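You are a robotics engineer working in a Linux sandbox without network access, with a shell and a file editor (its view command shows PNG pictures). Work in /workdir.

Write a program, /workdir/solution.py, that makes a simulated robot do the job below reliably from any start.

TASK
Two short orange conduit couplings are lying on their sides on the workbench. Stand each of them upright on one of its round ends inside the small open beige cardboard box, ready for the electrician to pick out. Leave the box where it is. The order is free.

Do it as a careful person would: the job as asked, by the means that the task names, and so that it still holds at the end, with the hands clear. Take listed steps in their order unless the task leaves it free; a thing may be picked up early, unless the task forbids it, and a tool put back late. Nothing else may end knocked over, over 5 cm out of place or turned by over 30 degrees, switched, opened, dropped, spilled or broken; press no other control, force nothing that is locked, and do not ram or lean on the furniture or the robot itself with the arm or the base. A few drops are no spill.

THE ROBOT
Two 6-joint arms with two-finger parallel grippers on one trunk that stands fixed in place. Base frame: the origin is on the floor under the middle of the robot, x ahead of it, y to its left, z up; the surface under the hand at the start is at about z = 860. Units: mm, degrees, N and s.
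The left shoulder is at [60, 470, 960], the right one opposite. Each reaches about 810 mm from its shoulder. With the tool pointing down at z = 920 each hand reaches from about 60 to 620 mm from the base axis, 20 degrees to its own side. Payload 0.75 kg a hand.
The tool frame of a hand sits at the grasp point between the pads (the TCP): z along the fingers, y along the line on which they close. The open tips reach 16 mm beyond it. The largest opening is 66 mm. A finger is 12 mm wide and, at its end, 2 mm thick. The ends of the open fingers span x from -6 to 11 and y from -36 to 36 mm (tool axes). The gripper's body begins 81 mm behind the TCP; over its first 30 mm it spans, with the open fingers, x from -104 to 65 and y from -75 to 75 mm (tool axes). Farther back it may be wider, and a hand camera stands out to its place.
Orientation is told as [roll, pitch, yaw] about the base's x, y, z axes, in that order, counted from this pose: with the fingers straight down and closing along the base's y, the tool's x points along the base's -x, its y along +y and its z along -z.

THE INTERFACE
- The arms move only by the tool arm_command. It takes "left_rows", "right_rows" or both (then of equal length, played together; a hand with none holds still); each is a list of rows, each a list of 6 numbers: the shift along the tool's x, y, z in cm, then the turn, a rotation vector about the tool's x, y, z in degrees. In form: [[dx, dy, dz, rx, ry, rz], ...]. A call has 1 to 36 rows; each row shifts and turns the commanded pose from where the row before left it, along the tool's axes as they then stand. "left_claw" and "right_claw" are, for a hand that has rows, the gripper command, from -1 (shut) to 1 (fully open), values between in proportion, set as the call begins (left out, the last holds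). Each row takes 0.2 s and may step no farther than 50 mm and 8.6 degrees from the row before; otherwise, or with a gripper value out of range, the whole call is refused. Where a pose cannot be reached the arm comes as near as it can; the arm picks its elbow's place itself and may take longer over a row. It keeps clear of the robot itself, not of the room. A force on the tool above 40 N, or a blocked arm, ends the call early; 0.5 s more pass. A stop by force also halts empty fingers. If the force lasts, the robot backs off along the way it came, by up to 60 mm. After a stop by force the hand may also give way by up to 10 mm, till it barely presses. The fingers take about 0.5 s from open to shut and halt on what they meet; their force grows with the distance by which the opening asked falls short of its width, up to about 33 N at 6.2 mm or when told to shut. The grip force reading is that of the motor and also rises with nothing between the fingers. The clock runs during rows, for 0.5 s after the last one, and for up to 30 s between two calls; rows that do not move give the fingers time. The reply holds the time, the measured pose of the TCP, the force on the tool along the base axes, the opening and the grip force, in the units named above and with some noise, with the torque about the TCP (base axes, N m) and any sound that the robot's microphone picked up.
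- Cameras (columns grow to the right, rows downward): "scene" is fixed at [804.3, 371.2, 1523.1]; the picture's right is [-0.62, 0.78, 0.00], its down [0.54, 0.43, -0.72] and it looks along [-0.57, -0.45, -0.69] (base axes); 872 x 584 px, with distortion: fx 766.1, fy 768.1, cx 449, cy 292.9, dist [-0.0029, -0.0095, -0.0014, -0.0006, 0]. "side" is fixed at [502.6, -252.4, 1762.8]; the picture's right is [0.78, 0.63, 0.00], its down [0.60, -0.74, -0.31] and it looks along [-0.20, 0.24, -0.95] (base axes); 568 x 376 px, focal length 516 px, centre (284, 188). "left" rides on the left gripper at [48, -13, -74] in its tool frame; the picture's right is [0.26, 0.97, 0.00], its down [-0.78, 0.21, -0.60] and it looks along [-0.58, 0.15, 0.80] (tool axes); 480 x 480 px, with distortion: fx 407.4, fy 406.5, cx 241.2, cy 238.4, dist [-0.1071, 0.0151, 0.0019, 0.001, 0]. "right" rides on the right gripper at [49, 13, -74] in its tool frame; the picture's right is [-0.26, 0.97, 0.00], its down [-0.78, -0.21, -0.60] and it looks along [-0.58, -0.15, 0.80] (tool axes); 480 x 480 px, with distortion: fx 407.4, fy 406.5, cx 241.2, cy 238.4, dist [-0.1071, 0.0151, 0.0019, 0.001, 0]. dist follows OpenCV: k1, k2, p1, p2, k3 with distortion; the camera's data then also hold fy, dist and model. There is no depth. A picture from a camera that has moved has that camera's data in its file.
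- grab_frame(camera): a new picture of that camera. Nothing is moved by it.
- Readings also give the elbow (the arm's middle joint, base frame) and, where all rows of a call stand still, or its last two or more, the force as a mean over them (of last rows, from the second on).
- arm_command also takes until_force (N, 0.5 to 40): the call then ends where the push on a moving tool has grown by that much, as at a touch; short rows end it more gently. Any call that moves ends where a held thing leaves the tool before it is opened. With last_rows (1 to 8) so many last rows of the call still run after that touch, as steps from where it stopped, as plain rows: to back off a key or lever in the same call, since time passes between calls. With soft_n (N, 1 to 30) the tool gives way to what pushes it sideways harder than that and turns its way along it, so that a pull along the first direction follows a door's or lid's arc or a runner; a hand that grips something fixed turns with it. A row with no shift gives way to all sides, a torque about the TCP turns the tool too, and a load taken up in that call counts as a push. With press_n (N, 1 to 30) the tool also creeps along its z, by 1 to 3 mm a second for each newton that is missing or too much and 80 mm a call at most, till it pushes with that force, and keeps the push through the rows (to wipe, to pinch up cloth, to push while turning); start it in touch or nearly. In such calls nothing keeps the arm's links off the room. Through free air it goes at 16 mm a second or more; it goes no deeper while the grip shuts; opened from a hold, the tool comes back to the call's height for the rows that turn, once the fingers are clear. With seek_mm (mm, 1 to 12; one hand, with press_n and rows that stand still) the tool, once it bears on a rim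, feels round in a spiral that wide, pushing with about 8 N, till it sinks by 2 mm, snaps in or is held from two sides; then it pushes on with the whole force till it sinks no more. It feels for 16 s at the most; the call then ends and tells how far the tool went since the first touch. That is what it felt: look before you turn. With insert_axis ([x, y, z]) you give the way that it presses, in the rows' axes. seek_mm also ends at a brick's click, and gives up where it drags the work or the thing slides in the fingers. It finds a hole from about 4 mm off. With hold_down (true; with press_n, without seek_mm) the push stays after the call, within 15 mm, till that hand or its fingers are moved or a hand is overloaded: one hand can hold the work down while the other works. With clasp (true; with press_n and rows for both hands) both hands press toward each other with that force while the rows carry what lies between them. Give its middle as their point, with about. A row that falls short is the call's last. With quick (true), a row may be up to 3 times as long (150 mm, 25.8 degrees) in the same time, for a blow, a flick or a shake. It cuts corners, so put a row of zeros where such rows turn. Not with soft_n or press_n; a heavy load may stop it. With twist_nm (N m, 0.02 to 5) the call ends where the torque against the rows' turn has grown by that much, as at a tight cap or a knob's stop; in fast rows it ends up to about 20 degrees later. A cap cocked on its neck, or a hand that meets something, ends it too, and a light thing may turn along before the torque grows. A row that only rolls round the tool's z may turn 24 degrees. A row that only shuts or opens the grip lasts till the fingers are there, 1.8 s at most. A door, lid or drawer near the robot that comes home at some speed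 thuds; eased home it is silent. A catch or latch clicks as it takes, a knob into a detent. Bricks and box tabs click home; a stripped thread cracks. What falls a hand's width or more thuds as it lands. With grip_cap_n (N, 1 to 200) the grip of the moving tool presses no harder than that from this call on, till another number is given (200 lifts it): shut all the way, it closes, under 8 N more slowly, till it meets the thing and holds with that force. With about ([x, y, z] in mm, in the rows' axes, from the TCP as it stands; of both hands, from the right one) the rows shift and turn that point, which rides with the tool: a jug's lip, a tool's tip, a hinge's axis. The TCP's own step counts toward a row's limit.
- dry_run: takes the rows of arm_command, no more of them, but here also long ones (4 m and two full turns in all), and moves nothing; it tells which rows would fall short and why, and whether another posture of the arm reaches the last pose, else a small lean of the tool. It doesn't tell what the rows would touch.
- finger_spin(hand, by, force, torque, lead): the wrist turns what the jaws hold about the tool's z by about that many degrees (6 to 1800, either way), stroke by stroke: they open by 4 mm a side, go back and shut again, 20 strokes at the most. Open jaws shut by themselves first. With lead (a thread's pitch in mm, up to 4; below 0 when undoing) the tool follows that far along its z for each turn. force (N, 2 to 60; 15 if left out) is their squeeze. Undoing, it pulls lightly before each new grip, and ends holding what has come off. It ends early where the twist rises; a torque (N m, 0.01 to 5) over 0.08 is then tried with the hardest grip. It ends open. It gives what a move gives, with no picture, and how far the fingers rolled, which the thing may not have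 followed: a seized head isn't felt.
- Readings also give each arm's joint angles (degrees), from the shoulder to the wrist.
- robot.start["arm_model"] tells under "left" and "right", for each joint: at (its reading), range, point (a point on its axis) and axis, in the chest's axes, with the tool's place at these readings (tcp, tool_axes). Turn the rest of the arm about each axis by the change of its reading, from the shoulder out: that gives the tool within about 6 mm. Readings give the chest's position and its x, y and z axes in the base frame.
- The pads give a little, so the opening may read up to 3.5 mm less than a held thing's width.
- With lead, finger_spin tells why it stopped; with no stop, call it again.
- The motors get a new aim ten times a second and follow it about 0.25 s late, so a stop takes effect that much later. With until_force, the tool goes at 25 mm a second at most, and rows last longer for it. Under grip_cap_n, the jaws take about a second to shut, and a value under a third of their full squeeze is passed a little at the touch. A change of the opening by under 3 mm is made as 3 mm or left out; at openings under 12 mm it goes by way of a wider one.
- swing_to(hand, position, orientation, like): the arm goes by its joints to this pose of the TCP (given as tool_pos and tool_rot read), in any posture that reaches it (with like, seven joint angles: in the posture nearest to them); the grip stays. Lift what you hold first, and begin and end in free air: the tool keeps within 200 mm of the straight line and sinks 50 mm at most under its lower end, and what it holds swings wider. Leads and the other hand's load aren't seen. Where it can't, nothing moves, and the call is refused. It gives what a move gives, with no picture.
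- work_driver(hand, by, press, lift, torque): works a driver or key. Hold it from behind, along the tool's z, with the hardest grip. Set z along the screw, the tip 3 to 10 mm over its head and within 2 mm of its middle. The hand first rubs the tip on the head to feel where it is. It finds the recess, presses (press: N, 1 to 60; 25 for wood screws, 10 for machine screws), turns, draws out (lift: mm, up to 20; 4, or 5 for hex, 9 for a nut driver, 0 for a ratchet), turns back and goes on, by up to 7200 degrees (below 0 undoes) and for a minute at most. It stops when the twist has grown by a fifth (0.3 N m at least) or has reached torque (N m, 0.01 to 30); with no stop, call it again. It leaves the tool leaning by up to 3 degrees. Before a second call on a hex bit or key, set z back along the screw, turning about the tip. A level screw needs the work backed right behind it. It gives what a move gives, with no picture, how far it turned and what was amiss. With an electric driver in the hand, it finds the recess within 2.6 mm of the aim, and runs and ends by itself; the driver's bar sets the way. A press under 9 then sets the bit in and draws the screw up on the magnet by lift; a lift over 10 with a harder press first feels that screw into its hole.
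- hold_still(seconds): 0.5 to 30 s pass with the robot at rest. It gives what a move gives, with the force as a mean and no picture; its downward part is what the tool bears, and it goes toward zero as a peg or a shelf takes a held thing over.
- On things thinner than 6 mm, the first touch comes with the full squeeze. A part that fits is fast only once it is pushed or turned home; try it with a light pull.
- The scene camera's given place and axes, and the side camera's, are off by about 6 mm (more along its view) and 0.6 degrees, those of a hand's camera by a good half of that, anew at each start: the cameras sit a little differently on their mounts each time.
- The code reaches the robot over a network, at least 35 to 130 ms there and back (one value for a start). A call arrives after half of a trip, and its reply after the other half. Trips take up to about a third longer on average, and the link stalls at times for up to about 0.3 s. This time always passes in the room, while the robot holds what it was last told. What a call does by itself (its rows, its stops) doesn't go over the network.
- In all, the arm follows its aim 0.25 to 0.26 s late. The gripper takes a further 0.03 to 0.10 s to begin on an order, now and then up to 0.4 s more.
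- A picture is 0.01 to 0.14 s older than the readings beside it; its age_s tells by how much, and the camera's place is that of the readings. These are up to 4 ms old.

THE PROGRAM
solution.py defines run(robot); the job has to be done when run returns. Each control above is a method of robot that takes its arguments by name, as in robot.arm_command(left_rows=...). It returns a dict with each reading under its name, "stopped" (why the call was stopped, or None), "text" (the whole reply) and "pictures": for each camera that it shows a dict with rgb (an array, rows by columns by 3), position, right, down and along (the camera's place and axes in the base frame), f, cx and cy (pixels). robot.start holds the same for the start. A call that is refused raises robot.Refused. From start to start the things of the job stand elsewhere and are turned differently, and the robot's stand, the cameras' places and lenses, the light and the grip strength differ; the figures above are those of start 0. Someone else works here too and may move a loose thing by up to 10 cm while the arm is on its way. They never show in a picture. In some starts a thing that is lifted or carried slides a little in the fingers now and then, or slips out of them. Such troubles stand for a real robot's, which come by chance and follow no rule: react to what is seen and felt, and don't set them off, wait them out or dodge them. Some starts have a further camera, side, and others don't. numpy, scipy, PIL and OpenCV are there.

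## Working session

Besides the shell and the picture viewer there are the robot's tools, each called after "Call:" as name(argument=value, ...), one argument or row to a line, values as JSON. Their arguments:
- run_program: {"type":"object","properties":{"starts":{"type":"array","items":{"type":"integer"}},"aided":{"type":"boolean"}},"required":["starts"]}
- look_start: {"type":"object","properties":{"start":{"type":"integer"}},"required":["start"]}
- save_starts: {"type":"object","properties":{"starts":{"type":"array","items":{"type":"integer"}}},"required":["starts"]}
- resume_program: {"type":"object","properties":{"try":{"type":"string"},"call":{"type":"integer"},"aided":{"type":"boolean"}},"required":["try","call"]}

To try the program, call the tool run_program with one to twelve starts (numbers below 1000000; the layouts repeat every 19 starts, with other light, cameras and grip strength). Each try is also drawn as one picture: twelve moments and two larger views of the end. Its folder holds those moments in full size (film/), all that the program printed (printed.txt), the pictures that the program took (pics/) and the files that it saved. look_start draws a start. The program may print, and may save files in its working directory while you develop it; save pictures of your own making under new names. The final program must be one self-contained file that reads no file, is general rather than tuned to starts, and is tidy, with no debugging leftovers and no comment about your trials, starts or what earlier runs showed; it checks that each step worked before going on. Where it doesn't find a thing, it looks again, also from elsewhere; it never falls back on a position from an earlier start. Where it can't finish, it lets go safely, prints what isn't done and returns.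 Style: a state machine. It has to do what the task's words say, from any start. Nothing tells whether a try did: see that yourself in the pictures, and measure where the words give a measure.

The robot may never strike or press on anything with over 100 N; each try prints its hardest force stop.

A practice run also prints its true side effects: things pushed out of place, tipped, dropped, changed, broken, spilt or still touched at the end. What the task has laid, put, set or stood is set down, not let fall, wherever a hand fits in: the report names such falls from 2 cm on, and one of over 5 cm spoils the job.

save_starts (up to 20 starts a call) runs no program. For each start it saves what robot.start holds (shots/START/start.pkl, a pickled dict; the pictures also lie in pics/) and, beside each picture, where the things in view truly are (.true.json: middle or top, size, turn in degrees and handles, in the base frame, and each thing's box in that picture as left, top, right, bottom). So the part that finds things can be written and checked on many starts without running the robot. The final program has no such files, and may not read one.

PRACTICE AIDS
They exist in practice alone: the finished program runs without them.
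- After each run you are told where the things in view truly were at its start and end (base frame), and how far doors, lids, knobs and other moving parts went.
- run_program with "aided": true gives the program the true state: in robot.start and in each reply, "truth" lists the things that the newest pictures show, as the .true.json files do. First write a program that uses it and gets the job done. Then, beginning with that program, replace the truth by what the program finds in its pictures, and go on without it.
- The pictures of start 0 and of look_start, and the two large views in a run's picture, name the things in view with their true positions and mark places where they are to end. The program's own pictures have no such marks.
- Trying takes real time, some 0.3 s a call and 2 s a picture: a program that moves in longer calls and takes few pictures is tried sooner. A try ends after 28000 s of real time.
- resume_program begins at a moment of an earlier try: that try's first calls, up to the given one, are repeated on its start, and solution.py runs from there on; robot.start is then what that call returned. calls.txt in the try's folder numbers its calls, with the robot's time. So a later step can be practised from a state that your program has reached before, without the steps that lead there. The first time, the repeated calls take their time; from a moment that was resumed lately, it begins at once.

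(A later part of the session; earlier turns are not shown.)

View /workdir/pics/g.png

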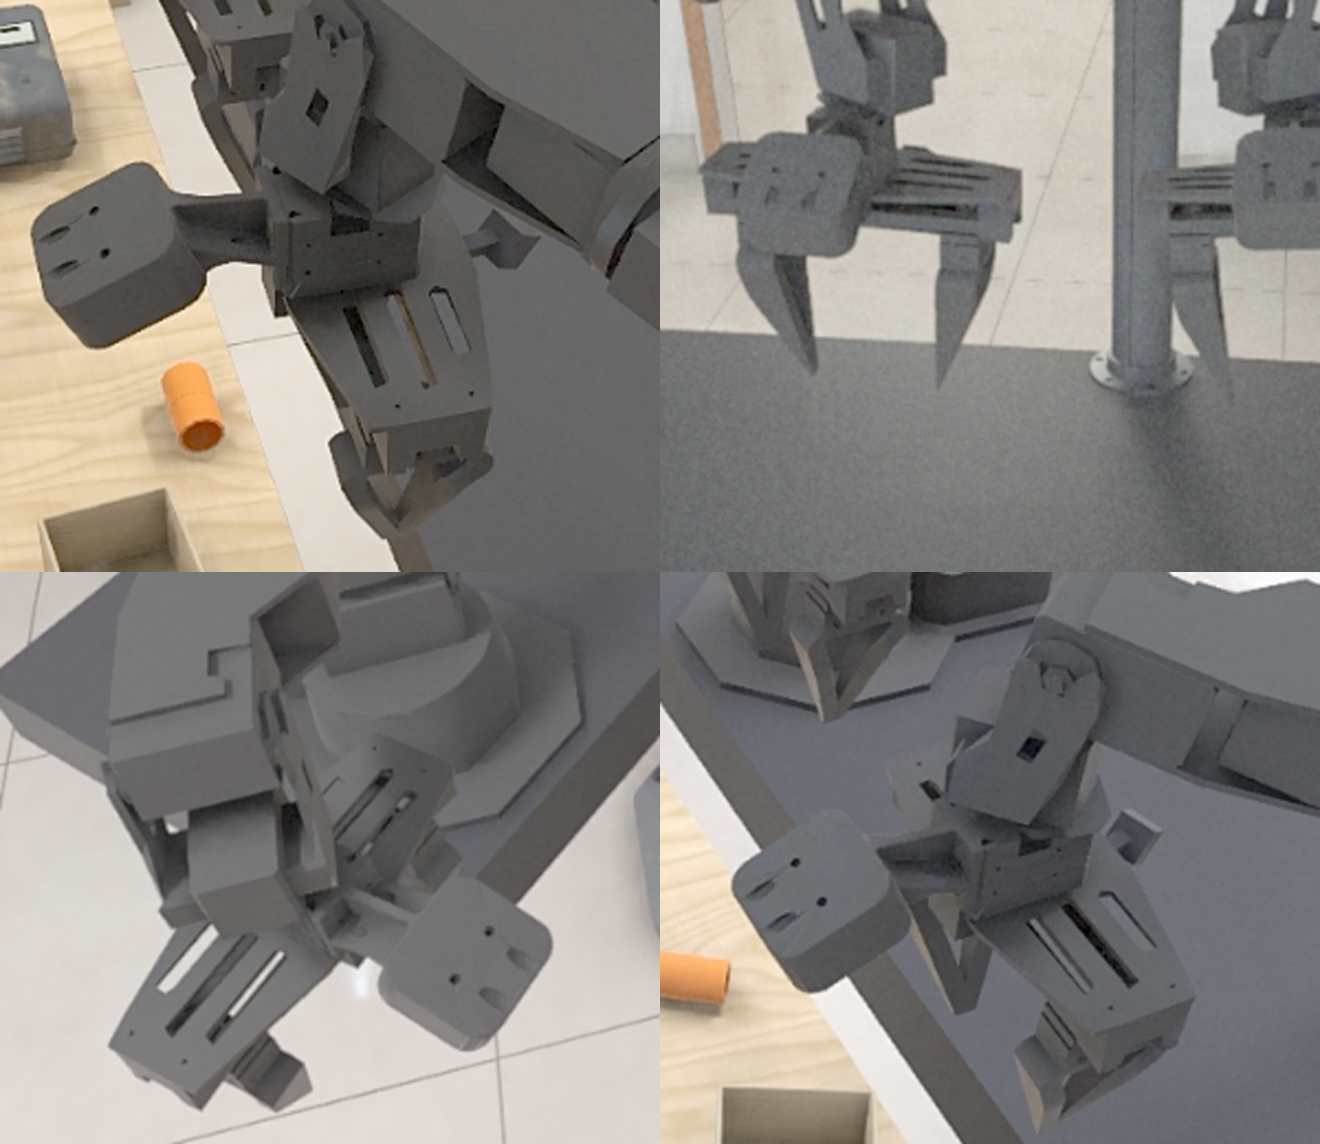

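Call:
save_starts(
  starts=[19,20,21,22,23,24,25,26,27,28,29,30,31,32,33,34,35,36,37],
)

```text
shots/19: start.pkl, pics/000_scene.true.json, pics/000_right.true.json, pics/000_left.true.json, pics/000_side.true.json
shots/20: start.pkl, pics/000_scene.true.json, pics/000_right.true.json, pics/000_left.true.json, pics/000_side.true.json
shots/21: start.pkl, pics/000_scene.true.json, pics/000_right.true.json, pics/000_left.true.json, pics/000_side.true.json
shots/22: start.pkl, pics/000_scene.true.json, pics/000_right.true.json, pics/000_left.true.json, pics/000_side.true.json
shots/23: start.pkl, pics/000_scene.true.json, pics/000_right.true.json, pics/000_left.true.json, pics/000_side.true.json
shots/24: start.pkl, pics/000_scene.true.json, pics/000_right.true.json, pics/000_left.true.json, pics/000_side.true.json
shots/25: start.pkl, pics/000_scene.true.json, pics/000_right.true.json, pics/000_left.true.json, pics/000_side.true.json
shots/26: start.pkl, pics/000_scene.true.json, pics/000_right.true.json, pics/000_left.true.json, pics/000_side.true.json
shots/27: start.pkl, pics/000_scene.true.json, pics/000_right.true.json, pics/000_left.true.json, pics/000_side.true.json
shots/28: start.pkl, pics/000_scene.true.json, pics/000_right.true.json, pics/000_left.true.json, pics/000_side.true.json
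shots/29: start.pkl, pics/000_scene.true.json, pics/000_right.true.json, pics/000_left.true.json, pics/000_side.true.json
shots/30: start.pkl, pics/000_scene.true.json, pics/000_right.true.json, pics/000_left.true.json, pics/000_side.true.json
shots/31: start.pkl, pics/000_scene.true.json, pics/000_right.true.json, pics/000_left.true.json, pics/000_side.true.json
shots/32: start.pkl, pics/000_scene.true.json, pics/000_right.true.json, pics/000_left.true.json, pics/000_side.true.json
shots/33: start.pkl, pics/000_scene.true.json, pics/000_right.true.json, pics/000_left.true.json, pics/000_side.true.json
shots/34: start.pkl, pics/000_scene.true.json, pics/000_right.true.json, pics/000_left.true.json, pics/000_side.true.json
shots/35: start.pkl, pics/000_scene.true.json, pics/000_right.true.json, pics/000_left.true.json, pics/000_side.true.json
shots/36: start.pkl, pics/000_scene.true.json, pics/000_right.true.json, pics/000_left.true.json, pics/000_side.true.json
shots/37: start.pkl, pics/000_scene.true.json, pics/000_right.true.json, pics/000_left.true.json, pics/000_side.true.json
```

```bash
cd /workdir; cat > t1.py <<'E'
import pickle, json, cv2, numpy as np
for s in [19,20,21,22,25,27,36]:
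    d=pickle.load(open(f'shots/{s}/start.pkl','rb'))
    th={}
    for c in d['pictures']:
        for t in json.load(open(f'shots/{s}/pics/000_{c}.true.json'))['things']:
            th[(t['name'],tuple(t['centre']))]=t
    print(s,s%19, d['left_tool_pos'], d['right_tool_pos'], d['pictures']['scene']['position'],d['pictures']['side']['position'], d['pictures']['left']['f'], [(t['centre'],t['yaw']) for k,t in th.items() if 'coupling' in k[0] or 'box' in k[0]])
ims=[]
for s in [1,4,5,9,14,16]:
    for c in ['left','right']:
        i=cv2.resize(cv2.imread(f'shots/{s}/pics/000_{c}.png'),(360,360)); cv2.putText(i,f'{s}{c}',(10,30),0,1,(0,255,0),2); ims.append(i)
cv2.imwrite('pics/h.png',np.vstack([np.hstack(ims[k*4:k*4+4]) for k in range(3)]))
E
python3 t1.py
```

```text
19 0 [271.8, 102.0, 1119.9] [305.6, -178.7, 1095.8] [ 618.9 -564.  1517.6] [ 541.1  123.4 1775.5] 407.4 [([423.0, -236.0, 873.0], -9.0), ([502.0, -5.0, 885.0], -106.0), ([469.0, 181.0, 873.0], 95.0)]
20 1 [269.8, 106.6, 1095.8] [330.2, -712.2, 1099.3] [1110.6 -214.5 1719.9] [ 350.2 -298.7 2014.8] 407.4 [([470.0, -98.0, 873.0], 105.0), ([436.0, 14.0, 885.0], 60.0), ([628.0, 116.0, 873.0], 150.0)]
21 2 [264.0, 120.6, 1095.4] [330.2, -715.8, 1082.6] [1181.7 -409.7 1632. ] [ 672.7 -385.9 1986.1] 407.4 [([602.0, -209.0, 873.0], 45.0), ([532.0, 61.0, 885.0], 164.0), ([656.0, 166.0, 873.0], 51.0)]
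22 3 [308.0, 175.8, 1096.6] [258.9, -131.4, 1096.2] [9.8600e+02 1.1000e+00 1.4376e+03] [ 266.5 -265.5 1775.6] 407.4 [([329.0, -170.0, 873.0], 9.0), ([515.0, 28.0, 885.0], 99.0), ([501.0, 170.0, 873.0], -79.0)]
25 6 [314.4, 163.2, 1096.5] [275.2, -91.7, 1095.4] [ 758.  -280.3 1722.9] [ 731.6  177.5 2158. ] 407.4 [([318.0, -122.0, 873.0], 146.0), ([327.0, 40.0, 885.0], 155.0), ([675.0, 92.0, 873.0], 70.0)]
27 8 [396.3, 470.5, 1093.5] [312.6, -278.6, 1096.4] [1124.8  -19.7 2005.5] [ 135.8  158.  1914.7] 407.4 [([404.0, -325.0, 873.0], -4.0), ([329.0, -160.0, 885.0], 130.0), ([553.0, -47.0, 873.0], 57.0)]
36 17 [335.6, 249.4, 1096.4] [273.9, -96.6, 1095.5] [ 586.   572.6 1708.9] [ 651.8  -82.4 1851. ] 407.4 [([338.0, -79.0, 873.0], -96.0), ([446.0, 110.0, 885.0], 69.0), ([710.0, 203.0, 873.0], 142.0)]
```

View /workdir/pics/h.png

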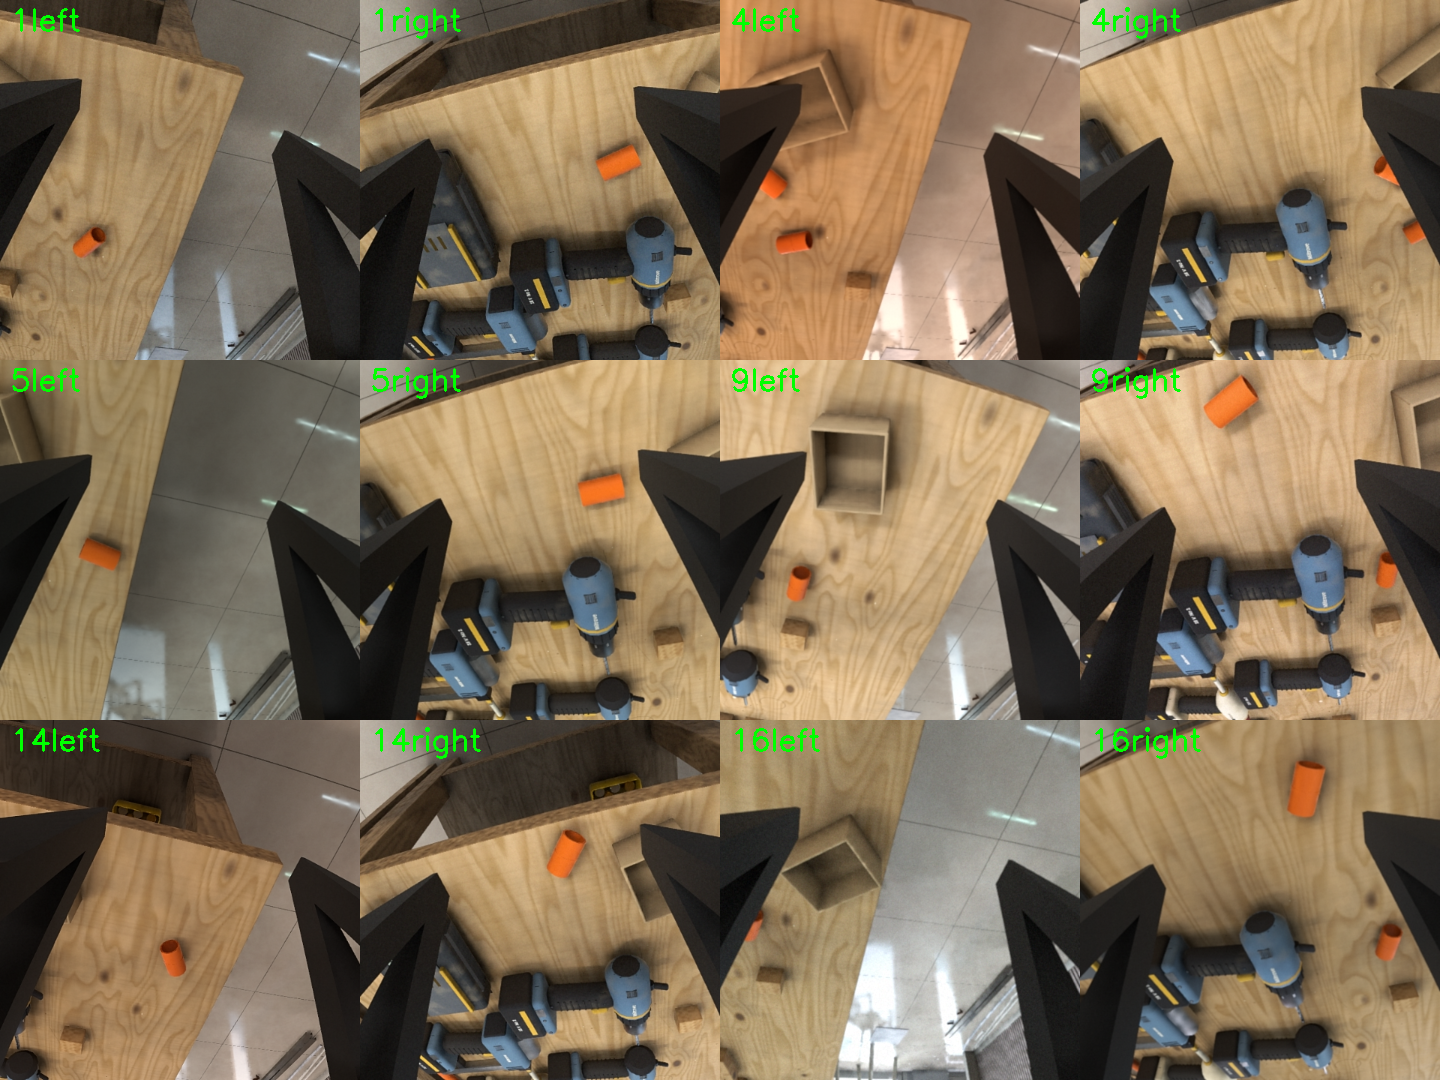

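```bash
cd /workdir; mkdir -p dev; cat > dev/com.py <<'E'
import pickle, json, cv2, numpy as np
from scipy.spatial.transform import Rotation as Rot
from scipy.optimize import least_squares
np.set_printoptions(precision=1,suppress=True,linewidth=200)
def camR(p):
    R=np.array([p['right'],p['down'],p['along']],float).T
    u,s,v=np.linalg.svd(R); return u@v
def proj(p,X,R=None,t=None):
    R=camR(p) if R is None else R; t=np.array(p['position']) if t is None else t
    q=(np.atleast_2d(X)-t)@R
    x,y=q[:,0]/q[:,2],q[:,1]/q[:,2]
    k1,k2,p1,p2,k3=p.get('dist',np.zeros(5)); r=x*x+y*y; d=1+k1*r+k2*r*r+k3*r**3
    xd=x*d+2*p1*x*y+p2*(r+2*x*x); yd=y*d+p1*(r+2*y*y)+2*p2*x*y
    return np.c_[p['f']*xd+p['cx'],p.get('fy',p['f'])*yd+p['cy']]
def corners(t):
    s=np.array(t['size'])/2
    c=np.array([[a,b,c] for a in(-1,1) for b in(-1,1) for c in(-1,1)])*s
    return Rot.from_euler('z',t['yaw'],degrees=True).apply(c)+t['centre']
E
cat > t3.py <<'E'
from dev.com import *
for s in range(0,12):
    d=pickle.load(open(f'shots/{s}/start.pkl','rb'))
    for c in ['scene','left','right']:
        p=d['pictures'][c]; o=[]
        for t in json.load(open(f'shots/{s}/pics/000_{c}.true.json'))['things']:
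            if 'coupling' in t['name'] or 'box' in t['name']:
                b=np.array(t['box']); q=proj(p,corners(t)); bb=np.r_[q.min(0),q.max(0)]
                o.append((t['name'][:3],(b-bb).round().astype(int).tolist()))
        print(s,c,o)
E
python3 t3.py
```

```text
0 scene [('con', [11, 16, 7, 9]), ('sma', [11, 13, 9, 10]), ('con', [11, 15, 9, 6])]Traceback (most recent call last):
  File "/workdir/t3.py", line 8, in <module>
    b=np.array(t['box']); q=proj(p,corners(t)); bb=np.r_[q.min(0),q.max(0)]
               ~^^^^^^^
KeyError: 'box'
```

```bash
cd /workdir; sed -i "s/if 'coupling' in t\['name'\] or 'box' in t\['name'\]:/if 'box' in t and ('coupling' in t['name'] or 'box' in t['name']):/" t3.py; python3 t3.py; cat shots/9/pics/000_left.true.json
```

```text
0 scene [('con', [11, 16, 7, 9]), ('sma', [11, 13, 9, 10]), ('con', [11, 15, 9, 6])]
0 left [('sma', [45, 6, -7, -18]), ('con', [-6, -10, -7, -19])]
0 right [('con', [16, -27, 14, -27]), ('sma', [22, -24, -29, -19])]
1 scene [('con', [-4, 8, -5, 2]), ('sma', [-4, 6, -5, 6]), ('con', [-5, 12, -6, 3])]
1 left [('sma', [65, -9, -47, -120]), ('con', [-1, -2, -4, -8])]
1 right [('con', [-16, 17, -21, 7]), ('sma', [8, 14, -101, -89])]
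2 scene [('con', [4, 0, 2, -8]), ('sma', [2, -3, 1, -4]), ('con', [2, -1, -1, -7])]
2 left [('sma', [20, 10, 19, 7]), ('con', [19, 11, 18, 6])]
2 right []
3 scene [('con', [6, 5, 3, -5]), ('sma', [3, 3, 1, 1]), ('con', [3, 6, 1, -1])]
3 left [('sma', [25, 4, -5, -1]), ('con', [-5, 1, -6, -8])]
3 right [('con', [24, -5, 26, -10])]
4 scene [('con', [3, 5, 2, 4]), ('sma', [3, 4, 2, 2]), ('con', [5, 8, 3, 0])]
4 left [('con', [22, 18, -6, -3]), ('sma', [-6, -4, -8, -4]), ('con', [3, 3, 0, -3])]
4 right [('con', [19, 15, -8, 2]), ('sma', [15, 5, -45, -48]), ('con', [18, 25, -4, 10])]
5 scene [('con', [-12, 3, -14, -4]), ('sma', [-13, 1, -15, -2]), ('con', [-14, 2, -19, -6])]
5 left [('sma', [72, 8, -15, -35]), ('con', [-10, 13, -14, 2])]
5 right [('con', [9, 8, 7, -2]), ('sma', [8, 3, -52, -93])]
6 scene [('con', [-9, 3, -10, -5]), ('sma', [-10, 1, -10, -1]), ('con', [-10, 0, -12, 0])]
6 left [('sma', [40, 71, 11, 23]), ('con', [5, 17, 2, 10])]
6 right [('con', [8, 16, 10, 10]), ('sma', [3, 22, -69, -5]), ('con', [-3, 25, -28, 20])]
7 scene [('con', [2, 10, -1, 4]), ('sma', [0, 9, -1, 6]), ('con', [1, 7, -2, 7])]
7 left [('sma', [68, 61, -15, -2]), ('con', [-12, 4, -15, -3])]
7 right [('con', [-5, 6, -6, -3])]
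8 scene [('con', [-2, 14, -4, 8]), ('sma', [-4, 9, -4, 8]), ('con', [-1, 10, -2, 3])]
8 left []
8 right [('con', [2, 21, 2, 17]), ('sma', [-8, 21, -16, 14])]
9 scene [('con', [5, 1, 5, -6]), ('sma', [6, -2, 4, -4]), ('con', [5, -2, 4, -4])]
9 left [('sma', [13, 3, 12, 2]), ('con', [12, 1, 9, -4])]
9 right [('con', [-7, -12, -8, -17]), ('sma', [-9, -3, -68, -26]), ('con', [-12, -10, -22, -13])]
10 scene [('con', [-11, 3, -12, 0]), ('sma', [-12, 3, -12, 1]), ('con', [-12, 5, -15, -2])]
10 left [('sma', [24, 13, 19, 13]), ('con', [19, 14, 17, 3])]
10 right [('con', [-1, -6, -1, -10]), ('sma', [0, -11, 1, -7])]
11 scene [('con', [8, 9, 6, 2]), ('sma', [6, 6, 5, 4]), ('con', [6, 9, 2, 1])]
11 left [('sma', [29, 8, -25, -2]), ('con', [-22, 14, -23, 8])]
11 right [('con', [8, 1, 5, -8]), ('sma', [8, 6, -24, -4])]
{"time_s": 0.0, "things": [{"name": "conduit coupling", "centre": [288.0, -123.0, 873.0], "size": [45.0, 26.0, 26.0], "yaw": 113.0, "tilt": 0, "foot_top_z": [860.0, 886.0]}, {"name": "small open box", "centre": [349.0, 69.0, 885.0], "size": [85.0, 70.0, 50.0], "yaw": 10.0, "tilt": 0, "foot_top_z": [860.0, 910.0], "box": [115, 69, 227, 207]}, {"name": "conduit coupling", "centre": [549.0, 24.0, 873.0], "size": [45.0, 26.0, 26.0], "yaw": -7.0, "tilt": 0, "foot_top_z": [860.0, 886.0], "box": [88, 274, 123, 322]}, {"name": "cordless drill direction switch", "centre": [520.0, -25.0, 896.0], "handles": [[520.0, -19.0, 898.0]], "moves": "turns", "axis": [-1.0, 0.0, 0.0], "pivot": [520.0, -39.0, 891.0], "now": 0.0, "shut_open": [0.0, 40.0], "box": [47, 280, 60, 294]}, {"name": "cordless drill", "centre": [527.0, -124.0, 891.0], "size": [125.0, 62.0, 171.0], "yaw": 0.0, "tilt": 90, "foot_top_z": [860.0, 922.0], "box": [28, 305, 40, 328]}, {"name": "battery charger", "centre": [400.0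, -340.0, 889.0], "size": [190.0, 120.0, 59.0], "yaw": -180.0, "tilt": 0, "foot_top_z": [860.0, 919.0]}, {"name": "cordless drill trigger", "centre": [558.0, -120.0, 891.0], "handles": [[565.0, -120.0, 891.0]], "moves": "slides", "axis": [-1.0, 0.0, 0.0], "now": -0.0, "shut_open": [0.0, 7.0]}, {"name": "battery pack", "centre": [524.0, -235.0, 891.0], "size": [100.0, 62.0, 50.0], "yaw": 0.0, "tilt": 90, "foot_top_z": [860.0, 922.0]}, {"name": "cordless drill chuck", "centre": [615.0, -70.0, 891.0], "moves": "turns", "axis": [1.0, 0.0, 0.0], "pivot": [591.0, -70.0, 891.0], "now": 0.0, "shut_open": [0.0, 360.0], "box": [14, 324, 35, 381]}, {"name": "pack one charge check button", "centre": [579.0, -236.0, 879.0], "handles": [[583.0, -236.0, 879.0]], "moves": "slides", "axis": [-1.0, 0.0, 0.0], "now": -0.0, "shut_open": [0.0, 4.0]}, {"name": "battery charger plug", "centre": [325.0, -538.0, 1020.0], "size": [36.0, 40.0, 43.0], "yaw": -180.0, "tilt": 90, "foot_top_z": [1000.0, 1040.0]}]}
```

```bash
cd /workdir; cat > dev/base.py <<'E'
import pickle, time
import cv2
import numpy as np
from scipy.spatial.transform import Rotation as Rot

DOWN = np.diag([-1.0, 1.0, -1.0])
def rot(axis, deg):
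    return Rot.from_euler(axis, deg, degrees=True).as_matrix()
def from_rpy(rpy):
    return Rot.from_euler('xyz', rpy, degrees=True).as_matrix() @ DOWN
def to_rpy(R):
    return Rot.from_matrix(R @ DOWN).as_euler('xyz', degrees=True)
def tool_R(az, tilt, roll):
    return rot('z', az) @ rot('y', -tilt) @ DOWN @ rot('z', roll)

class Hand:
    def __init__(s, robot, name):
        s.robot, s.name = robot, name
        s.log = []
        s.take(robot.start)
        s.cp, s.cR = s.p.copy(), s.R.copy()
    def take(s, r):
        s.r = r
        s.p = np.array(r[s.name + '_tool_pos']); s.R = from_rpy(r[s.name + '_tool_rot'])
    def rows(s, p, R, mm=40, deg=8, n=1):
        rv = Rot.from_matrix(s.cR.T @ R).as_rotvec()
        n = max(n, int(np.ceil(max(np.linalg.norm(p - s.cp) / mm, np.degrees(np.linalg.norm(rv)) / deg))))
        out = []; d = (p - s.cp) / n; C = s.cR
        for i in range(n):
            out.append(list(C.T @ d / 10) + list(np.degrees(rv / n)))
            C = C @ Rot.from_rotvec(rv / n).as_matrix()
        s.cp, s.cR = np.array(p, float), R
        return [[float(x) for x in r] for r in out]
    def go(s, p, R, still=2, mm=40, deg=8, claw=None, **kw):
        rows = s.rows(np.array(p, float), R, mm, deg) + [[0.0] * 6] * still
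        if claw is not None: kw[s.name + '_claw'] = claw
        for i in range(0, len(rows), 36):
            t = time.time()
            r = s.robot.arm_command(**{s.name + '_rows': rows[i:i + 36]}, **kw)
            s.take(r)
        e = np.degrees(Rot.from_matrix(s.R @ R.T).as_rotvec())
        print(s.name, 't', r['clock'], 'err', (s.p - p).round(1), e.round(1), 'F', r[s.name + '_contact_force'], 'q', r[s.name + '_joint angles'], r['stopped'], list(r['pictures']), round(time.time() - t, 1))
        return r
E
cat > dev/e1.py <<'E'
def run(robot):
    L = Hand(robot, 'left'); R = Hand(robot, 'right')
    out = []
    def snap(h):
        t=time.time()
        g = robot.grab_frame(camera=h.name)
        if not out: print(g.keys(), g['text'], time.time()-t)
        p = dict(g['pictures'][h.name])
        out.append(dict(hand=h.name, pic=p, cp=h.cp, cR=h.cR, r={k: v for k, v in h.r.items() if k != 'pictures'}))
    r = L.go(L.cp, L.cR); print(r['text'])
    L.go(L.cp, L.cR); L.go(L.cp, L.cR)
    R.go([250, -300, 1120], tool_R(0, 0, 0))
    snap(L)
    for p, a in [([400, 60, 1040], (-50, -10, 0)), ([420, 40, 1000], (-50, 0, 0)), ([420, 40, 1000], (-50, 0, 50)), ([420, 40, 1000], (-50, 0, -50)),
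                 ([480, 40, 1000], (-50, 20, -90)), ([480, 40, 1000], (-50, 20, -160)), ([500, 0, 1000], (-50, 40, -160)), ([520, 0, 970], (-50, 45, -160)),
                 ([480, 40, 1000], (-50, 20, -80)), ([420, 40, 960], (-50, 20, 0)), ([420, 40, 940], (-50, 40, 0)), ([420, 40, 1000], (-50, 0, 0)),
                 ([480, 40, 1000], (-50, 20, 90)), ([480, 40, 1000], (-50, 30, 160)), ([480, 40, 1000], (-50, 20, 90)), ([420, 40, 1000], (-50, 0, 0)),
                 ([420, 40, 960], (-10, 30, 0)), ([420, 100, 960], (-90, 30, 0)), ([420, 40, 1000], (-50, 0, 0)), ([420, 40, 940], (-50, 0, 0)), ([420, 40, 1000], (-50, 0, 0))]:
        L.go(p, tool_R(*a)); snap(L)
    pickle.dump(dict(out=out, model=robot.start['arm_model']), open('out.pkl', 'wb'))
E
cat dev/base.py dev/e1.py > solution.py
```

```text
(no output)
```

Call:
run_program(
  starts=[9],
  aided=true,
)

```text
start 9: the program ran to its end; ended at 60 s after 47 calls; force stops 0; side effects: none; picture: runs/003_start9/film.png
truly, at the start (base frame, mm): conduit coupling middle [288.0, -123.0, 873.0], turned 113.0 degrees; small open box middle [349.0, 69.0, 885.0], turned 10.0 degrees; conduit coupling middle [549.0, 24.0, 873.0], turned -7.0 degrees; cordless drill direction switch middle [520.0, -25.0, 896.0], turned to 0.0 degrees (shut 0.0, open 40.0); cordless drill middle [527.0, -124.0, 891.0], turned 0.0 degrees; battery charger middle [400.0, -340.0, 889.0], turned -180.0 degrees; cordless drill trigger middle [558.0, -120.0, 891.0], slid to -0.0 (shut 0.0, open 7.0); battery pack middle [524.0, -235.0, 891.0], turned 0.0 degrees; cordless drill chuck middle [615.0, -70.0, 891.0], turned to 0.0 degrees (shut 0.0, open 360.0); pack one charge check button middle [579.0,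 -236.0, 879.0], slid to -0.0 (shut 0.0, open 4.0); battery charger plug middle [325.0, -538.0, 1020.0], turned -180.0 degrees
truly, at the end (base frame, mm): conduit coupling middle [288.0, -123.0, 873.0], turned 113.0 degrees; small open box middle [349.0, 69.0, 885.0], turned 10.0 degrees; conduit coupling middle [549.0, 24.0, 873.0], turned -7.0 degrees; cordless drill direction switch middle [520.0, -25.0, 896.0], turned to 0.0 degrees (shut 0.0, open 40.0); cordless drill middle [527.0, -124.0, 891.0], turned 0.0 degrees; battery charger plug middle [325.0, -538.0, 1020.0], turned -180.0 degrees; battery charger middle [400.0, -340.0, 889.0], turned -180.0 degrees; cordless drill trigger middle [558.0, -120.0, 891.0], slid to -0.0 (shut 0.0, open 7.0); cordless drill chuck middle [615.0, -70.0, 891.0], turned to 0.0 degrees (shut 0.0, open 360.0); battery charger cord middle [348.0, -492.0, 894.0]; glue block middle [670.0, 24.0, 875.0], turned 0.0 degrees; battery pack middle [524.0, -235.0, 891.0], turned 0.0 degrees; pack one charge check button middle [579.0, -236.0, 879.0], slid to -0.0 (shut 0.0, open 4.0); impact driver direction switch middle [800.0, -25.0, 896.0], turned to 0.0 degrees (shut 0.0, open 40.0); brad nailer middle [650.0, -369.0, 891.0], turned 0.0 degrees
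truly, parts that move: cordless drill direction switch turns from 0 (shut) to 40 (open) degrees: 0 at the start, 0 to 0 on the way, 0 at the end; cordless drill trigger slides from 0 (shut) to 7 (open) mm: -0 at the start, -0 to -0 on the way, -0 at the end; cordless drill chuck turns from 0 (shut) to 360 (open) degrees: 0 at the start, 0 to 0 on the way, 0 at the end; pack one charge check button slides from 0 (shut) to 4 (open) mm: -0 at the start, -0 to -0 on the way, -0 at the end; impact driver direction switch turns from 0 (shut) to 40 (open) degrees: 0 at the start, 0 to 0 on the way, 0 at the end; impact driver trigger slides from 0 (shut) to 7 (open) mm: -0 at the start, -0 to -0 on the way, -0 at the end
e [] 1.7
left t 12.1 err [-25.7  14.5   1.5] [ 0.2 -1.4 12.7] F [19.0, -25.1, 8.1] q [51.7, 38.9, 0.0, 42.4, -1.3, 98.1, -35.9] None [] 2.8
left t 15.9 err [-26.7  14.8   1.5] [ 0.3 -1.2 12. ] F [-2.0, 2.4, -6.6] q [51.7, 38.9, 0.0, 42.4, -1.1, 98.4, 63.4] None [] 4.4
left t 18.3 err [-28.6  26.6   3. ] [ 0. -1. 12.] F [14.6, -14.8, 2.5] q [47.2, 27.8, 0.0, 63.6, -4.2, 68.2, 99.9] None [] 2.5
left t 21.3 err [-27.3  27.9   3.1] [ 0.2 -1.3 12.5] F [6.8, -6.6, -2.0] q [47.2, 27.8, 0.0, 63.8, -4.8, 68.1, 170.5] None [] 3.4
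left t 23.1 err [-16.7  33.    4.3] [ 0.4 -0.8 11.8] F [13.6, -15.5, 1.3] q [48.2, 25.9, 0.0, 73.1, -10.7, 41.6, 175.1] None [] 1.8
left t 24.1 err [-24.7  34.8  23.3] [ 0.5  0.1 11.5] F [10.5, -11.3, 3.7] q [47.0, 25.9, 0.0, 77.2, -11.5, 33.2, 175.5] None [] 1.3
left t 27.5 err [-32.7  30.1  32.6] [-0.3 -0.5 11.9] F [-15.0, 16.6, -7.4] q [47.1, 26.7, 0.0, 59.8, -3.4, 73.2, 89.2] None [] 3.8
left t 30.7 err [-29.5  15.   15.7] [ 1.1  0.3 12.1] F [12.9, -17.9, 2.8] q [53.6, 23.0, 0.0, 76.2, -6.3, 62.8, 17.6] None [] 3.7
left t 32.5 err [-28.3  16.1  18.5] [ 1.1  0.  11.6] F [10.0, -13.2, -0.6] q [55.5, 14.9, 0.0, 99.0, -22.8, 30.4, 32.8] None [] 2.0
left t 34.6 err [-32.7  16.6  32.4] [-0.2 -0.6 11.6] F [-19.0, 23.3, -11.3] q [51.8, 39.2, 0.0, 35.8, -0.5, 104.5, 13.2] None [] 2.5
left t 38.2 err [-32.1  26.3  16.3] [ 1.3  0.2 11.8] F [17.6, -19.5, 6.2] q [47.5, 28.8, 0.0, 59.1, -3.9, 73.6, -80.4] None [] 4.1
left t 41.3 err [-32.5  25.8  16.5] [ 1.3  0.3 11.5] F [13.2, -15.8, 2.0] q [48.0, 21.6, 0.0, 73.3, -6.2, 56.7, -148.6] None [] 3.5
left t 44.3 err [-34.5  29.4  32. ] [-0.1 -0.9 11.1] F [-13.0, 13.8, -6.7] q [47.3, 26.4, 0.0, 60.4, -3.6, 72.8, -81.3] None [] 3.5
left t 47.8 err [-31.   17.   32.1] [ 0.2 -0.6 11.3] F [-18.8, 23.4, -11.4] q [51.7, 39.9, 0.0, 34.6, -0.7, 105.3, 12.9] None [] 4.1
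left t 50.4 err [-30.6  16.1  17. ] [ 1.6  0.1 11.4] F [10.6, -18.9, 1.2] q [61.3, 26.0, 0.0, 74.3, -28.9, 69.1, 70.3] None [] 3.0
left t 53.8 err [-44.1  15.4  21.4] [ 0.8  0.3 11.5] F [-2.0, 0.6, -6.9] q [41.1, 9.4, 0.0, 98.1, 22.6, 50.9, -48.4] None [] 4.1
left t 56.4 err [-31.3  17.4  33. ] [-0.2 -0.8 11.5] F [-17.5, 23.5, -11.6] q [51.7, 39.2, 0.0, 35.8, -0.5, 104.4, 13.0] None [] 2.8
left t 58.0 err [-30.2  16.1  15.4] [ 1.3  0.2 11.4] F [18.7, -22.9, 3.5] q [51.6, 38.6, 0.0, 51.7, -0.5, 91.0, 13.0] None [] 1.6
left t 59.7 err [-31.6  17.2  32.6] [-0.2 -0.8 11.5] F [-18.7, 23.6, -11.8] q [51.7, 39.1, 0.0, 36.1, -0.5, 104.3, 13.0] None [] 1.8
```

```bash
cd /workdir; ls runs/003_start9 runs/003_start9/pics | head -30; head -c 3500 runs/003_start9/printed.txt; head -5 runs/003_start9/calls.txt | cut -c1-300
```

```text
runs/003_start9:
calls.txt
film
film.png
out.pkl
pics
printed.txt
solution.py

runs/003_start9/pics:
000_left.json
000_left.png
000_right.json
000_right.png
000_scene.json
000_scene.png
000_side.json
000_side.png
006_left.json
006_left.png
008_left.json
008_left.png
010_left.json
010_left.png
013_left.json
013_left.png
015_left.json
015_left.png
018_left.json
018_left.png
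left t 1.2 err [ 0.2 -0.4 -0.1] [-0.1 -0.1  0. ] F [5.3, -8.1, 7.1] q [60.0, 14.0, 0.0, 64.7, 0.0, 102.0, 59.9] None [] 1.3
clock: 1.2
left_tool_pos: [271.1, 104.2, 1095.3]
left_tool_rot: [0.6, 0.3, 0.0]
left_contact_force: [5.3, -8.1, 7.1]
left_mean force: [4.36, -7.53, 6.49]
left_torque: [0.26, 0.23, 0.05]
left_width: 66.0
left_finger_force: 0.0
left_joint angles: [60.0, 14.0, 0.0, 64.7, 0.0, 102.0, 59.9]
left_elbow: [125.0, 357.0, 1237.1]
right_tool_pos: [274.3, -94.7, 1095.4]
right_tool_rot: [-0.7, 0.4, 0.1]
right_contact_force: [-6.6, -11.3, -9.6]
right_mean force: [-5.38, -9.94, -8.51]
right_torque: [0.39, -0.12, 0.05]
right_width: 66.0
right_finger_force: 0.1
right_joint angles: [60.3, 16.4, 0.0, 61.2, 0.0, 103.2, 60.2]
right_elbow: [130.0, -347.0, 1231.1]
left joints allow a turn about the tool's z of: [230.0, -110.0]
chest position: [-0.0, -0.1, 959.9]
chest axes: [[1.0, 0.0, 0.0], [0.0, 1.0, 0.0], [0.0, 0.0, 1.0]]
left t 2.5 err [ 0.2 -0.4 -0.1] [-0.1 -0.1  0. ] F [4.3, -7.9, 6.1] q [60.0, 14.0, 0.0, 64.7, 0.0, 102.0, 59.9] None [] 1.3
left t 3.7 err [ 0.2 -0.4 -0.1] [-0.1 -0.1  0. ] F [4.7, -8.3, 6.5] q [60.0, 14.0, 0.0, 64.7, 0.0, 102.0, 59.9] None [] 1.3
right t 5.9 err [ 1.5  1.8 -2.6] [ 0.1  0.2 -0.2] F [9.0, 10.3, 6.7] q [41.7, -18.3, 0.0, 98.0, 0.2, 100.3, 41.9] None [] 2.7
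dict_keys(['stopped', 'text', 'taken', 'truth', 'pictures']) taken 0.9770300388336182
left t 7.9 err [-33.5  11.7  19. ] [-1.4 -2.4 12.8] F [-6.2, 7.7, -2.5] q [52.0, 47.7, 0.0, 14.7, 1.4, 124.8, 15.5] None [] 2.3
left t 9.5 err [-27.7  15.    0.2] [ 0.5 -0.8 12.5] F [12.7, -16.0, 3.0] q [51.7, 39.0, 0.0, 42.5, -1.0, 98.5, 14.0] None [] 1.7
left t 12.1 err [-25.7  14.5   1.5] [ 0.2 -1.4 12.7] F [19.0, -25.1, 8.1] q [51.7, 38.9, 0.0, 42.4, -1.3, 98.1, -35.9] None [] 2.8
left t 15.9 err [-26.7  14.8   1.5] [ 0.3 -1.2 12. ] F [-2.0, 2.4, -6.6] q [51.7, 38.9, 0.0, 42.4, -1.1, 98.4, 63.4] None [] 4.4
left t 18.3 err [-28.6  26.6   3. ] [ 0. -1. 12.] F [14.6, -14.8, 2.5] q [47.2, 27.8, 0.0, 63.6, -4.2, 68.2, 99.9] None [] 2.5
left t 21.3 err [-27.3  27.9   3.1] [ 0.2 -1.3 12.5] F [6.8, -6.6, -2.0] q [47.2, 27.8, 0.0, 63.8, -4.8, 68.1, 170.5] None [] 3.4
left t 23.1 err [-16.7  33.    4.3] [ 0.4 -0.8 11.8] F [13.6, -15.5, 1.3] q [48.2, 25.9, 0.0, 73.1, -10.7, 41.6, 175.1] None [] 1.8
left t 24.1 err [-24.7  34.8  23.3] [ 0.5  0.1 11.5] F [10.5, -11.3, 3.7] q [47.0, 25.9, 0.0, 77.2, -11.5, 33.2, 175.5] None [] 1.3
left t 27.5 err [-32.7  30.1  32.6] [-0.3 -0.5 11.9] F [-15.0, 16.6, -7.4] q [47.1, 26.7, 0.0, 59.8, -3.4, 73.2, 89.2] None [] 3.8
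left t 30.7 err [-29.5  15.   15.7] [ 1.1  0.3 12.1] F [12.9, -17.9, 2.8] q [53.6, 23.0, 0.0, 76.2, -6.3, 62.8, 17.6] None [] 3.7
left t 32.5 err [-28.3  16.1  18.5] [ 1.1  0.  11.6] F [10.0, -13.2, -0.6] q [55.5, 14.9, 0.0, 99.0, -22.8, 30.4, 32.8] None [] 2.0
left t 34.6 err [-32.7  16.6  32.4] [-0.2 -0.6 11.6] F [-19.0, 23.3, -11.3] q [51.8, 39.2, 0.0, 35.8, -0.5, 104.5, 13.2] None [] 2.5
left t 38.2 err [-32.1  26.3  16.3] [ 1.3  0.2 11.8] F [17.6, -19.5, 6.2] q [47.5, 28.8, 0.0, 59.1, -3.9, 73.6, -80.4] None [] 4.1
left t 41.3 err [-32.5  25.8  16.5] [ 1.3  0.3 11.5] F [13.2, -15.8, 2.0] q [48.0, 21.6, 0.0, 73.3, -6.2, 56.7, -148.6] None [] 3.5
left t 44.3 err [-34.5  29.4  32. ] [-0.1 -0.9 11.1] F [-13.0, 13.8, -6.7] q [47.3, 26.4, 0.0, 60.4, -3.6, 72.8, -81.3] None [] 3.5
left t 47.8 err [-31.   17.   32.1] [ 0.2 -0.6 11.3] F [-18.8, 23.4, -11.4] q [51.7, 39.9, 0.0, 34.6, -0.7, 105.3, 12.9] None [] 4.1
left t 50.1 1.2 s arm_command
2 2.5 s arm_command
3 3.7 s arm_command
4 5.9 s arm_command
5 6.1 s grab_frame
```

View /workdir/runs/003_start9/film.png

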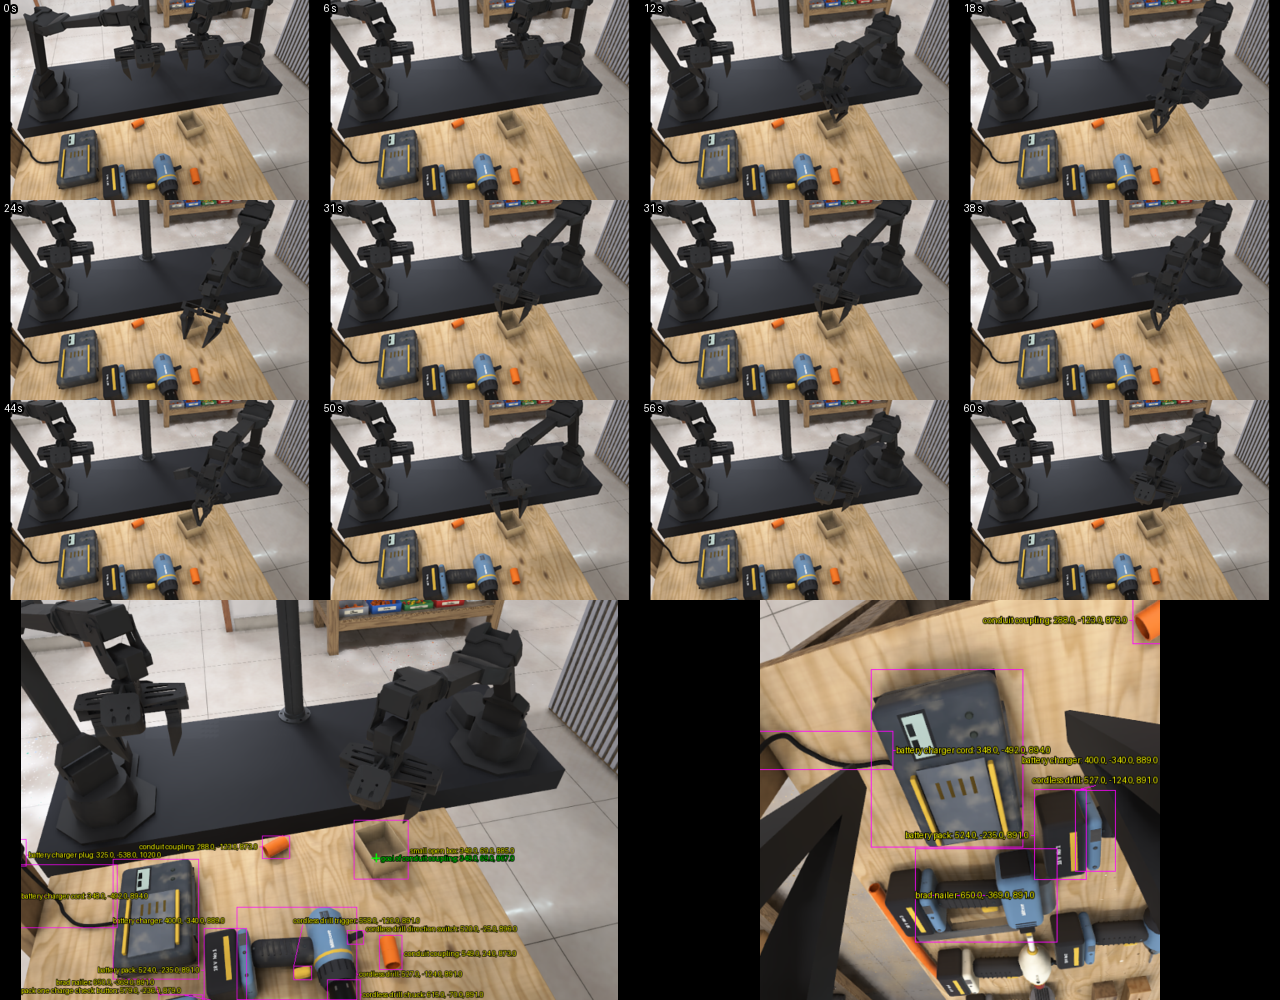

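```bash
cd /workdir; python3 -c "
import pickle
d=pickle.load(open('runs/003_start9/out.pkl','rb'))
for i,o in enumerate(d['out']):
    print(i,[l for l in o['r']['text'].split('\n') if not l.startswith(('left_','right_','chest','clock'))], [k for k in o['r'] if not k.startswith(('left_','right_','chest','clock'))] if i==1 else '')
"; cat runs/003_start9/calls.txt | head -20
```

```text
0 ["left joints allow a turn about the tool's z of: [230.0, -110.0]"] 
1 ['left hand out of reach, approached as far as the arm can: row 6 (row 6: joint 5 at its end (1 is at the shoulder); short by 16.0 mm and 5.0 degrees)', "left joints allow a turn about the tool's z of: [190.0, -160.0]"] ['stopped', 'text', 'left hand out of reach, approached as far as the arm can', "left joints allow a turn about the tool's z of", 'truth']
2 ["left joints allow a turn about the tool's z of: [180.0, -160.0]"] 
3 ["left joints allow a turn about the tool's z of: [130.0, -210.0]"] 
4 ["left joints allow a turn about the tool's z of: [230.0, -110.0]"] 
5 ["left joints allow a turn about the tool's z of: [270.0, -70.0]"] 
6 ["left joints allow a turn about the tool's z of: [340.0, 0.0]"] 
7 ["left joints allow a turn about the tool's z of: [350.0, 0.0]"] 
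8 ['left hand out of reach, approached as far as the arm can: row 1 (row 1: joint 6 at its end (1 is at the shoulder); short by 12.0 mm and 2.0 degrees)', "left joints allow a turn about the tool's z of: [350.0, 0.0]"] 
9 ["left joints allow a turn about the tool's z of: [260.0, -80.0]"] 
10 ["left joints allow a turn about the tool's z of: [190.0, -150.0]"] 
11 ["left joints allow a turn about the tool's z of: [210.0, -140.0]"] 
12 ["left joints allow a turn about the tool's z of: [180.0, -160.0]"] 
13 ["left joints allow a turn about the tool's z of: [90.0, -250.0]"] 
14 ["left joints allow a turn about the tool's z of: [20.0, -320.0]"] 
15 ["left joints allow a turn about the tool's z of: [90.0, -250.0]"] 
16 ["left joints allow a turn about the tool's z of: [180.0, -160.0]"] 
17 ["left joints allow a turn about the tool's z of: [240.0, -100.0]"] 
18 ["left joints allow a turn about the tool's z of: [120.0, -220.0]"] 
19 ["left joints allow a turn about the tool's z of: [180.0, -160.0]"] 
20 ["left joints allow a turn about the tool's z of: [180.0, -160.0]"] 
21 ["left joints allow a turn about the tool's z of: [180.0, -160.0]"] 
1 1.2 s arm_command
2 2.5 s arm_command
3 3.7 s arm_command
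4 5.9 s arm_command
5 6.1 s grab_frame
6 7.9 s arm_command
7 8.1 s grab_frame
8 9.5 s arm_command
9 9.7 s grab_frame
10 12.1 s arm_command
11 12.3 s grab_frame
12 15.9 s arm_command
13 16.0 s grab_frame
14 18.3 s arm_command
15 18.4 s grab_frame
16 21.3 s arm_command
17 21.4 s grab_frame
18 23.1 s arm_command
19 23.2 s grab_frame
20 24.1 s arm_command
```

```bash
cd /workdir; cat > dev/mont.py <<'E'
import sys, cv2, numpy as np, glob, os
def mont(files,out,w=320,cols=4):
    ims=[]
    for f in files:
        i=cv2.imread(f) if isinstance(f,str) else f
        k=w/max(i.shape[:2]); i=cv2.resize(i,None,fx=k,fy=k,interpolation=cv2.INTER_AREA if k<1 else cv2.INTER_CUBIC)
        if isinstance(f,str): cv2.putText(i,os.path.basename(f)[:-4],(4,16),0,.5,(0,255,0),1)
        ims.append(i)
    h=max(i.shape[0] for i in ims)
    ims=[cv2.copyMakeBorder(i,0,h-i.shape[0],0,w-i.shape[1],0) for i in ims]
    while len(ims)%cols: ims.append(ims[0]*0)
    cv2.imwrite(out,np.vstack([np.hstack(ims[k:k+cols]) for k in range(0,len(ims),cols)]))
if __name__=='__main__':
    mont(sys.argv[3:],'/workdir/pics/m.png',int(sys.argv[1]),int(sys.argv[2]))
E
python3 dev/mont.py 240 6 $(ls runs/003_start9/pics/*left.png)
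```

```text
(no output)
```

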